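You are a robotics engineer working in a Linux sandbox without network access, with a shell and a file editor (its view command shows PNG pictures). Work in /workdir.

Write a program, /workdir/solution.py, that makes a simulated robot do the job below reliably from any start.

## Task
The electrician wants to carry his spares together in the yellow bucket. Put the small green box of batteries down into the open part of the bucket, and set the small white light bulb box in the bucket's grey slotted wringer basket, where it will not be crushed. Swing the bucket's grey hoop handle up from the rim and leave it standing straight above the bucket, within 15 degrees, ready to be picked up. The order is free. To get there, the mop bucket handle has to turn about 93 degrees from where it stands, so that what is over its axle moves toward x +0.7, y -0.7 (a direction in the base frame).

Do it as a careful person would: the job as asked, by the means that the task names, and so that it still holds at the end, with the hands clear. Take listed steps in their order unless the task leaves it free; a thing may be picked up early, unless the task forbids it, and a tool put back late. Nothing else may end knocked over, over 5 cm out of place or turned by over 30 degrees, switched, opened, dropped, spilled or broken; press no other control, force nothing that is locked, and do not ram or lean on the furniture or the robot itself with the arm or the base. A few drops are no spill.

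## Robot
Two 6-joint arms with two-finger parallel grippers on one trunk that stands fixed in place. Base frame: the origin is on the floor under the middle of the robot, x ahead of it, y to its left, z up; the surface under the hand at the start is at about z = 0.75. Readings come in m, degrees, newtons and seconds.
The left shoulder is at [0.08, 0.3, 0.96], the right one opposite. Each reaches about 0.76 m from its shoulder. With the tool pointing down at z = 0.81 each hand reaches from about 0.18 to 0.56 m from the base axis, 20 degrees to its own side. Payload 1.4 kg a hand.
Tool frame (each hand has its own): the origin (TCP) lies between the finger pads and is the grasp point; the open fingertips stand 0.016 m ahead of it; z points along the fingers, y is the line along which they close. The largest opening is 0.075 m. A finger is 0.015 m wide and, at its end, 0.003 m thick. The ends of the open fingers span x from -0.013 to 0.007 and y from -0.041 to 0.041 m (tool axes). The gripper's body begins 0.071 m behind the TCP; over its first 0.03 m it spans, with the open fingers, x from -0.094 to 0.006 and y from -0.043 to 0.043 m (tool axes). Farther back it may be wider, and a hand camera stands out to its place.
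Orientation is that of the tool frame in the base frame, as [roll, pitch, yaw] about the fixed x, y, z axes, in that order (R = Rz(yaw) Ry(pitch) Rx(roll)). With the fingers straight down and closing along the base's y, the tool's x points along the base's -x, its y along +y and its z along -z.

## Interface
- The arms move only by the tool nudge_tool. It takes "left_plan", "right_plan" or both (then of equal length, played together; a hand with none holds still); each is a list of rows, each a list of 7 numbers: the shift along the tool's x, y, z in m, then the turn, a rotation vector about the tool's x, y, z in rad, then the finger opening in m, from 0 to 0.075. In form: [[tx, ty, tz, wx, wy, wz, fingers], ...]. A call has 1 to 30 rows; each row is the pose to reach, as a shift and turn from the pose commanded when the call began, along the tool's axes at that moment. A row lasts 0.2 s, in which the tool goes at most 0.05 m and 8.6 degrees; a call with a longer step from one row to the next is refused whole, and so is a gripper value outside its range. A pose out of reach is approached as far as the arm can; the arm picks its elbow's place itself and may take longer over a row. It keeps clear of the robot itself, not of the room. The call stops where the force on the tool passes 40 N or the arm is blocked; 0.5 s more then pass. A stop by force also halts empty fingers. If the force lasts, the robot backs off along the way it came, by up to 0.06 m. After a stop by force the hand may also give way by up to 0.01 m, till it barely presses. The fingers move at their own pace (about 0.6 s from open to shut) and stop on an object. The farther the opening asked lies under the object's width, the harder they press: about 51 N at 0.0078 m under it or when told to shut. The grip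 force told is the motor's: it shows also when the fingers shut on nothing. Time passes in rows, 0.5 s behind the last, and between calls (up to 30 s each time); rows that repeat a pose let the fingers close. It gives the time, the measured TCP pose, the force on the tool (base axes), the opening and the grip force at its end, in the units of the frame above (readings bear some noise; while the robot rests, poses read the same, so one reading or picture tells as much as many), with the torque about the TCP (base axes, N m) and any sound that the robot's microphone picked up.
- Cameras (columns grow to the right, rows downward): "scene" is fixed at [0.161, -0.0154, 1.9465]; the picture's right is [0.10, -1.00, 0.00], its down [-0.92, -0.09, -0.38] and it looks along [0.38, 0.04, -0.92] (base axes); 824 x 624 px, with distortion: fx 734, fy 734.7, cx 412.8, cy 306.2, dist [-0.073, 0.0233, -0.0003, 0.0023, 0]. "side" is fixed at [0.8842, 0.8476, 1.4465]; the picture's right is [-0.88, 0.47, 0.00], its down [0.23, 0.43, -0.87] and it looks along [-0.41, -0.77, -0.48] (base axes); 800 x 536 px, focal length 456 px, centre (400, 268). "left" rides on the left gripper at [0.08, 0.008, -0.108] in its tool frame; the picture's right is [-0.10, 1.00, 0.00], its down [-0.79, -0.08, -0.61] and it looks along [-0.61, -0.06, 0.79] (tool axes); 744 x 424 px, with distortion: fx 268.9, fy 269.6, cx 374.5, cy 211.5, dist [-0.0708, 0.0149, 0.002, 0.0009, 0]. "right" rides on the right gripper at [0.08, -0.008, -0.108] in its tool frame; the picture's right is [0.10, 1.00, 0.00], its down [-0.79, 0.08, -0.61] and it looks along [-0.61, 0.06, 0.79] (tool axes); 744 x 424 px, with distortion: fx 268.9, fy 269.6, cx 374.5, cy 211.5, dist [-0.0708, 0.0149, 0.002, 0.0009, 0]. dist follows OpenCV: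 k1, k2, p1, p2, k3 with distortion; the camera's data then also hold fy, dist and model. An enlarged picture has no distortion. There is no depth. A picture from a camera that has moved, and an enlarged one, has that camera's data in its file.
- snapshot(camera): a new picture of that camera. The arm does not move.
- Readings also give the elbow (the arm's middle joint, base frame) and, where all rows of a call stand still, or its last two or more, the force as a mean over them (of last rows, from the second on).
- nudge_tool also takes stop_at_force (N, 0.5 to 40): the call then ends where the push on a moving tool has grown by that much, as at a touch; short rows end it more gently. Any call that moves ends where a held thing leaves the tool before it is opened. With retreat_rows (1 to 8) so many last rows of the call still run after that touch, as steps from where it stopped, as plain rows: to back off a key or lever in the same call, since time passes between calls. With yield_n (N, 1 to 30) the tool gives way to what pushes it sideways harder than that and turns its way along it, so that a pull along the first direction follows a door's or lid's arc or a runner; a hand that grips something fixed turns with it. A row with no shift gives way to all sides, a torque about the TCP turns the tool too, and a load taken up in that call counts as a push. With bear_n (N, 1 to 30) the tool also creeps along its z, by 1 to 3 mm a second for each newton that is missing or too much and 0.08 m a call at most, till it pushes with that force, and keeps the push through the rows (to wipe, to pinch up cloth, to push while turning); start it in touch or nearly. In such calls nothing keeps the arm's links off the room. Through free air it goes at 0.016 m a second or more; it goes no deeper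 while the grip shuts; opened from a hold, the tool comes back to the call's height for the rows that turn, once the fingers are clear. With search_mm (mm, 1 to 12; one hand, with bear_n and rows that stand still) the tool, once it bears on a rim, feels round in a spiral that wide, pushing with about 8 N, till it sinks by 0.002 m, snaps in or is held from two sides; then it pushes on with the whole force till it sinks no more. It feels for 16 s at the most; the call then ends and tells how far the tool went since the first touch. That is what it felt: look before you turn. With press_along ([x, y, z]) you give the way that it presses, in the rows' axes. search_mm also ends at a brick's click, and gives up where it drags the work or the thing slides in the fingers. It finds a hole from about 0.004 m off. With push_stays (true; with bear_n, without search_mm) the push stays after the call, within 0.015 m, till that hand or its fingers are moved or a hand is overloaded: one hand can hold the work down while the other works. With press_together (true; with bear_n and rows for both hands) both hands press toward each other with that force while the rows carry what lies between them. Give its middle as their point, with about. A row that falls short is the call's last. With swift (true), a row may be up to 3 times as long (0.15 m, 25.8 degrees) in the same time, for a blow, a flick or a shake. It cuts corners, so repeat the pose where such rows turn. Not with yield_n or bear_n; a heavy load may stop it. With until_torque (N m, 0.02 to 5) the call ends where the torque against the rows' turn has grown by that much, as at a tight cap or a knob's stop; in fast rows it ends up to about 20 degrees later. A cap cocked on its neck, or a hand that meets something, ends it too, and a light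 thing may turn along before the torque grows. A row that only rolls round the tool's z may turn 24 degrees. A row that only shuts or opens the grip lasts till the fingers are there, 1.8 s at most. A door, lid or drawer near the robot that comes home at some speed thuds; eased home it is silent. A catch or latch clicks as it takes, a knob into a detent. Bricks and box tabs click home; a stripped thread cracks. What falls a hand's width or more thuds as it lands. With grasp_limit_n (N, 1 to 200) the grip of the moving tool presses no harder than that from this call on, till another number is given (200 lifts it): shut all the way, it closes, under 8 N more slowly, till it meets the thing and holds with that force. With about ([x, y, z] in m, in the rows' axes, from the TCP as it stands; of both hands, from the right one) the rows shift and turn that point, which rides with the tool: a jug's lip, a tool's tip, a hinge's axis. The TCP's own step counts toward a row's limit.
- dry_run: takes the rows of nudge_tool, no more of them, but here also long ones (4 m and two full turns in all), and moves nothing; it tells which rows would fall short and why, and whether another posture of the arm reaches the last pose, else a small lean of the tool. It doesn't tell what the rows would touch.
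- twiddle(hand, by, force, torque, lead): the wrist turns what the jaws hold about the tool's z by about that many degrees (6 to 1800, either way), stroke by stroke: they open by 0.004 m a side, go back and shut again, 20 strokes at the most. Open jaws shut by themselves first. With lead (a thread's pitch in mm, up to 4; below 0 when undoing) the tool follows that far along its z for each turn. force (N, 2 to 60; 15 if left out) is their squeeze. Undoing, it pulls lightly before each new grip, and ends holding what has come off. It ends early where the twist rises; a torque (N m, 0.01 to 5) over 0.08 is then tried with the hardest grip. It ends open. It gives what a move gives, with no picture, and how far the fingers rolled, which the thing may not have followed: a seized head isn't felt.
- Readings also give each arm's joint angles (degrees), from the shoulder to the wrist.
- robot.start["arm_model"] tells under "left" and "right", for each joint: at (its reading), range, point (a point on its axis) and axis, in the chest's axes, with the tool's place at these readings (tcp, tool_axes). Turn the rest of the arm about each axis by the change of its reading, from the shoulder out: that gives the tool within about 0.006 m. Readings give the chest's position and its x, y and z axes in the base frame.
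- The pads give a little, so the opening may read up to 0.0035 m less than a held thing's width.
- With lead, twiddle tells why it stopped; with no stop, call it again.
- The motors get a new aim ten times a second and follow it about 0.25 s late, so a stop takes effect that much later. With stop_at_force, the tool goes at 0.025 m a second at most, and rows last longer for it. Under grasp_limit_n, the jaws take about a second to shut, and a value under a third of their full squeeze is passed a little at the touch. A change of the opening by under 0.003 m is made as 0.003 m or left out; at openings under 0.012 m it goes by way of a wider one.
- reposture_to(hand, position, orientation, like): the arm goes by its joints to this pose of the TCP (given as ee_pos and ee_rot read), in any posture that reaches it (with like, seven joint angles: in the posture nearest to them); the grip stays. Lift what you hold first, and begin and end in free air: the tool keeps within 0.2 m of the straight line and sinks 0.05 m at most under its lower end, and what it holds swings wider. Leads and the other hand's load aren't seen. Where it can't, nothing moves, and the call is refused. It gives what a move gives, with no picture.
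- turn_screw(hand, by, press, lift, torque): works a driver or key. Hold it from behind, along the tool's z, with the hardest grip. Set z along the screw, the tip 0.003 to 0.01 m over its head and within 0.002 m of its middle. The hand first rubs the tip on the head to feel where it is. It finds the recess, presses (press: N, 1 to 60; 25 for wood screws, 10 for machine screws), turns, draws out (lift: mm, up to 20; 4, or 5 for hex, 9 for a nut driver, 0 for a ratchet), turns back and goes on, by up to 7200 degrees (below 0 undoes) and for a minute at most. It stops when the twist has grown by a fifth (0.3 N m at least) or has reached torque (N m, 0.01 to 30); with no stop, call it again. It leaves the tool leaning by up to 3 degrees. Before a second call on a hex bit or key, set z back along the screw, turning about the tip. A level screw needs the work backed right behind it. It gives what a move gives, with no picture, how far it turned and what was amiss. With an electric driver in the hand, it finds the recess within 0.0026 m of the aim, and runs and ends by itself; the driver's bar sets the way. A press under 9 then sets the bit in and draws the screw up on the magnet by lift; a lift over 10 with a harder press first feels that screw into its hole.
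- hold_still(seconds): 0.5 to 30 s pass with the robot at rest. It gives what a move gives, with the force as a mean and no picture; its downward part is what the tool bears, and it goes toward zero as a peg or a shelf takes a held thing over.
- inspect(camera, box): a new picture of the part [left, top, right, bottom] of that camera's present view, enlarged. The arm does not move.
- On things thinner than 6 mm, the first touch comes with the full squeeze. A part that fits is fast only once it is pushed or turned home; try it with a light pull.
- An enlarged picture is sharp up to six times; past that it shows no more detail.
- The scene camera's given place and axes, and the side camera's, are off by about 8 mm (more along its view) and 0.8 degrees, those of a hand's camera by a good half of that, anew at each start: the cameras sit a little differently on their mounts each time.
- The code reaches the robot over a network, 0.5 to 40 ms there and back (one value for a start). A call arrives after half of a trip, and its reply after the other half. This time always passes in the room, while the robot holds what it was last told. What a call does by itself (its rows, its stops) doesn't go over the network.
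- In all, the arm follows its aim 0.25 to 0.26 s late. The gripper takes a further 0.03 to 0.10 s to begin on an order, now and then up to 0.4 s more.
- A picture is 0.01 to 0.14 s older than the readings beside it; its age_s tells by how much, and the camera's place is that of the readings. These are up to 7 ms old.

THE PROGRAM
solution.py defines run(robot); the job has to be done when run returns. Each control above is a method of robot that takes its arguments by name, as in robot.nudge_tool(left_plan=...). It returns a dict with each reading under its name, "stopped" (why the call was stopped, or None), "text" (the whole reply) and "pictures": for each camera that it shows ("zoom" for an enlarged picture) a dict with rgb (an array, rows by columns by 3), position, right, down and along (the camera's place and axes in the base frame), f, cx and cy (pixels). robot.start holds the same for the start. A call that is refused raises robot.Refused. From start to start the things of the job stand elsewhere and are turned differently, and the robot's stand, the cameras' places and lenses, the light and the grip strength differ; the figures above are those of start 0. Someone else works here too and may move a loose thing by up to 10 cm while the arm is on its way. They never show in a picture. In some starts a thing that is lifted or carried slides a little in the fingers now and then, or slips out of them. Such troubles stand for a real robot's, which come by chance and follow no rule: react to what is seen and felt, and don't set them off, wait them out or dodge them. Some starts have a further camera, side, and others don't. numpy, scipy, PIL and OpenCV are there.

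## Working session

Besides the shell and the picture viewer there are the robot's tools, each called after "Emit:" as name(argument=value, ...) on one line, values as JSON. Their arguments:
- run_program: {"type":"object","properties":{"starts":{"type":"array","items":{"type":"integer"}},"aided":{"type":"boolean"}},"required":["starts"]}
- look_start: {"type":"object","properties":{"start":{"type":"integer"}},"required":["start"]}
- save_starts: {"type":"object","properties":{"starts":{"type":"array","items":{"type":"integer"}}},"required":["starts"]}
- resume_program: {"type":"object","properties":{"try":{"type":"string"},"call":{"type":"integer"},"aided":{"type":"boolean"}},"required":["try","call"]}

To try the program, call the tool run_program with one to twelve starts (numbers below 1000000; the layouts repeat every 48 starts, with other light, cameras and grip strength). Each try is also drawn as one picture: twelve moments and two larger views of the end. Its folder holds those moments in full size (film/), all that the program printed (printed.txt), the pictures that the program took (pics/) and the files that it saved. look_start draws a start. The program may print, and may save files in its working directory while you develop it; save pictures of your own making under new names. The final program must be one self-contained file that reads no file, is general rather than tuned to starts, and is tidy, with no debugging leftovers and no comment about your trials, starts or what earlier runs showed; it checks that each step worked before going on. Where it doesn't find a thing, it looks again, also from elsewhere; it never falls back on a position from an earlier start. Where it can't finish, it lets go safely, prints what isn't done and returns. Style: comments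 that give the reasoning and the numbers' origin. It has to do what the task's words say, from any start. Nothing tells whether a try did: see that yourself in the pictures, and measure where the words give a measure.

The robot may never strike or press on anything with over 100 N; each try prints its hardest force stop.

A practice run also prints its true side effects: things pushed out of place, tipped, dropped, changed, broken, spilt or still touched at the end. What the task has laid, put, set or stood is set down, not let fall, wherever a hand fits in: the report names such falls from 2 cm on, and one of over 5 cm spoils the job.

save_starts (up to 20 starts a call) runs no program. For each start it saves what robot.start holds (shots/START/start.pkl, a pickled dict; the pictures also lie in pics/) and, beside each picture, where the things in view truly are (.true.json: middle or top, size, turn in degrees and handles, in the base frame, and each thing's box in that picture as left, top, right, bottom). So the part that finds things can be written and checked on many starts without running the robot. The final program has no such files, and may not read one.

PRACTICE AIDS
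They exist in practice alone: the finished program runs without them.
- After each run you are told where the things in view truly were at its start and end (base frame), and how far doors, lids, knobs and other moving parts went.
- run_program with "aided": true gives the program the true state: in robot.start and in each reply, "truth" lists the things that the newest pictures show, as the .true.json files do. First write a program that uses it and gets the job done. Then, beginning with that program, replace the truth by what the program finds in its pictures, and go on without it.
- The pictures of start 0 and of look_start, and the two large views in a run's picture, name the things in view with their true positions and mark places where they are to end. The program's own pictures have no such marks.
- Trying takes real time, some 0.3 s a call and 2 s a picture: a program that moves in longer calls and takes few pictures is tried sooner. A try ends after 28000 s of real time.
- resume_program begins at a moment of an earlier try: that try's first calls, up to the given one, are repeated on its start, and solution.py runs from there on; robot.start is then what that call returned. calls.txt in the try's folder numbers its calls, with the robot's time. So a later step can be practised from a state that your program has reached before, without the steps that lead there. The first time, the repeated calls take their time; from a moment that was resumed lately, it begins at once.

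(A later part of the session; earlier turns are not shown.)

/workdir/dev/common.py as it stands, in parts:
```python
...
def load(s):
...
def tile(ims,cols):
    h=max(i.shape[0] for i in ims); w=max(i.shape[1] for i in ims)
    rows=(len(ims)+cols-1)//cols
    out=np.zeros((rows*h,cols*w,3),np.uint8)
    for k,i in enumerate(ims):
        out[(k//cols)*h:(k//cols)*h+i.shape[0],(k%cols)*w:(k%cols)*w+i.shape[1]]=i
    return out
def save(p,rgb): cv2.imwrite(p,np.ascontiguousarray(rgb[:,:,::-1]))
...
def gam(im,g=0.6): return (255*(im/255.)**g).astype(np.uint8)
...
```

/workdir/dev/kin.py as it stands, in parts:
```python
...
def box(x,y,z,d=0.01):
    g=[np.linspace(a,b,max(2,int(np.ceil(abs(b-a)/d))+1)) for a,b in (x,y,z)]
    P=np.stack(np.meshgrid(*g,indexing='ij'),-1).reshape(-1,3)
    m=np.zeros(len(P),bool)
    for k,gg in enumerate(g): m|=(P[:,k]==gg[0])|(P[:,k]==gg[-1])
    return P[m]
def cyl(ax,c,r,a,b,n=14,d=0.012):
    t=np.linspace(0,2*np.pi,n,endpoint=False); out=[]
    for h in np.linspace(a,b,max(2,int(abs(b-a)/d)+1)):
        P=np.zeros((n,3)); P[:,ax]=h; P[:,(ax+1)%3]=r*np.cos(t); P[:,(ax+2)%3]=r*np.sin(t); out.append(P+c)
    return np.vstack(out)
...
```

```bash
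cd /workdir; cat > dev/lib0.py <<'E'
import numpy as np, pickle, cv2
from scipy.spatial.transform import Rotation as Rot
def rx(a): return Rot.from_rotvec([a,0,0]).as_matrix()
def ry(a): return Rot.from_rotvec([0,a,0]).as_matrix()
def rz(a): return Rot.from_rotvec([0,0,a]).as_matrix()
U=np.array([.7071,.7071,0]); V=np.array([-.7071,.7071,0]); Z=np.array([0,0,1.])
def fk(q,sg=1):
    q=np.radians(np.asarray(q,float))
    R1=rz(-sg*q[0]); S=np.array([0.06,0.3*sg,0.96])+R1@np.array([0.02,0,0])
    E=S+R1@ry(q[1])@np.array([0,0,.264]); W=E+R1@ry(q[1]+q[2])@np.array([-0.06,0,0.245])
    R4=R1@ry(q[1]+q[2]+q[3]); X=W+R4@np.array([0,0,0.0739])
    R6=R4@rx(-sg*(q[4]-np.pi/2))@rz(-sg*q[5])
    return X+R6@np.array([0.044,0,0.1665]),R6
def ik(p,R,sg=1):
    X=p-R@np.array([0.044,0,0.1665])-[0.06,0.3*sg,0.96]
    a=np.arctan2(X[1],X[0]); M=rz(-a)@R
    ph=np.arctan2(M[0,2],M[2,2])%(2*np.pi); b=-np.arcsin(M[1,2]); c=np.arctan2(M[1,0],M[1,1])
    r=np.hypot(X[0],X[1])-.02-.0739*np.sin(ph); h=X[2]-.0739*np.cos(ph)
    L1,L2=.264,np.hypot(.06,.245); ce=(r*r+h*h-L1*L1-L2*L2)/(2*L1*L2)
    if abs(ce)>1: return None
    e=np.arccos(ce); q2=np.arctan2(r,h)-np.arctan2(L2*np.sin(e),L1+L2*np.cos(e)); q3=e+np.arctan2(.06,.245)
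    return np.degrees([-sg*a,q2,q3,ph-q2-q3,np.pi/2-sg*b,-sg*c])
def toolR(az,tilt,roll=0):
    return rz(np.radians(az))@ry(np.radians(180-tilt))@rz(np.radians(roll))
class Arm:
    def __init__(s,robot,name):
        s.robot=robot; s.n=name; s.sg=1 if name=='left' else -1; s.r=robot.start; s.w=.075; s.p,s.R=s.read()
    def read(s): return np.array(s.r[s.n+'_ee_pos']),Rot.from_euler('xyz',s.r[s.n+'_ee_rot'],degrees=True).as_matrix()
    def q(s): return np.array(s.r[s.n+'_joint angles'])[[0,1,3,4,5,6]]
    def log(s,tag=''):
        p,R=s.read(); r=s.r
        print(tag,'t',r['t'],'p',p,'err',((p-s.p)*1000).round(1),'rot',np.degrees(Rot.from_matrix(R@s.R.T).as_rotvec()).round(1),'F',r[s.n+'_wrist_force'],'w',r[s.n+'_grip_width'],r[s.n+'_grasp_force'],'q',s.q(),r['stopped'] or '',{k:v for k,v in r.items() if not k.startswith(('left_','right_','chest','left joints','right joints')) and k not in('t','text','pictures','stopped','truth')} or '')
    def repost(s,p,R):
        s.r=s.robot.reposture_to(hand=s.n,position=list(p),orientation=list(Rot.from_matrix(R).as_euler('xyz',degrees=True))); s.p,s.R=np.array(p),R; s.log('repost')
    def play(s,poses,tag='',**kw):
        for i in range(0,len(poses),30):
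            ch=poses[i:i+30]
            rows=[[*map(float,s.R.T@(p-s.p)),*map(float,Rot.from_matrix(s.R.T@R).as_rotvec()),s.w] for p,R in ch]
            s.r=s.robot.nudge_tool(**{s.n+'_plan':rows},**kw); s.p,s.R=ch[-1]; s.log(tag)
            if s.r['stopped']: s.p,s.R=s.read(); return False
        return True
    def line(s,p,R=None,step=.025,turn=6,tag='line',**kw):
        R=s.R if R is None else R; p=np.array(p); w=Rot.from_matrix(s.R.T@R).as_rotvec()
        n=int(max(1,np.ceil(np.linalg.norm(p-s.p)/step),np.ceil(np.degrees(np.linalg.norm(w))/turn)))
        return s.play([(s.p+(p-s.p)*k/n,s.R@Rot.from_rotvec(w*k/n).as_matrix()) for k in range(1,n+1)],tag,**kw)
    def joint(s,q,step=.03,turn=6,tag='joint',**kw):
        q0=ik(s.p,s.R,s.sg); q=np.array(q,float); n=1
        while True:
            ps=[fk(q0+(q-q0)*k/n,s.sg) for k in range(n+1)]
            if all(np.linalg.norm(a[0]-b[0])<step and np.degrees(Rot.from_matrix(a[1].T@b[1]).magnitude())<turn for a,b in zip(ps,ps[1:])): break
            n+=1
        return s.play(ps[1:],tag,**kw)
    def grip(s,w,n=1,**kw):
        s.w=w; return s.play([(s.p,s.R)]*n,'grip',**kw)
def truth(r):
    t={}
    for x in r['truth']:
        t['goal' if 'top' in x and x['name']=='mop bucket' else x['name']]=x
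    return t
E
cat dev/lib0.py > solution.py; cat >> solution.py <<'E'
def run(robot):
    tr=truth(robot.start); L=Arm(robot,'left')
    b=np.array(tr['battery box']['centre']); az=tr['battery box']['yaw']
    R=toolR(az,55); a=rz(np.radians(az))[:,0]
    g=b-a*0.022+Z*0.012
    L.repost(L.p+Z*.1,L.R)
    L.joint(ik(g-R[:,2]*.07+Z*.02,R)); robot.snapshot(camera='left')
    L.line(g,step=.01); robot.snapshot(camera='left')
    L.grip(0,grasp_limit_n=20);  robot.snapshot(camera='left')
    L.line(g+Z*.08-a*.02)
    L.joint([0,35,55,45,90,0])
    L.joint([15,30,45,55,90,0])
    B=np.array(tr['mop bucket']['centre'])*[1,1,0]
    p=B+U*.10+V*.03+Z*1.02; d=p-[.06,.3,0]
    R=toolR(np.degrees(np.arctan2(d[1],d[0])),45)
    L.joint(ik(p+Z*.08,R)); robot.snapshot(camera='left')
    L.line(p,step=.01); robot.snapshot(camera='left'); robot.snapshot(camera='side')
    L.grip(.06); L.grip(.06,3)
    L.line(p+Z*.08); robot.snapshot(camera='left')
    L.joint([0,25,55,65,90,0]); robot.snapshot(camera='scene')
E
```

```text
(no output)
```

Emit:
run_program(starts=[41], aided=true)

```text
start 41: the simulator could not run this start; take another
```

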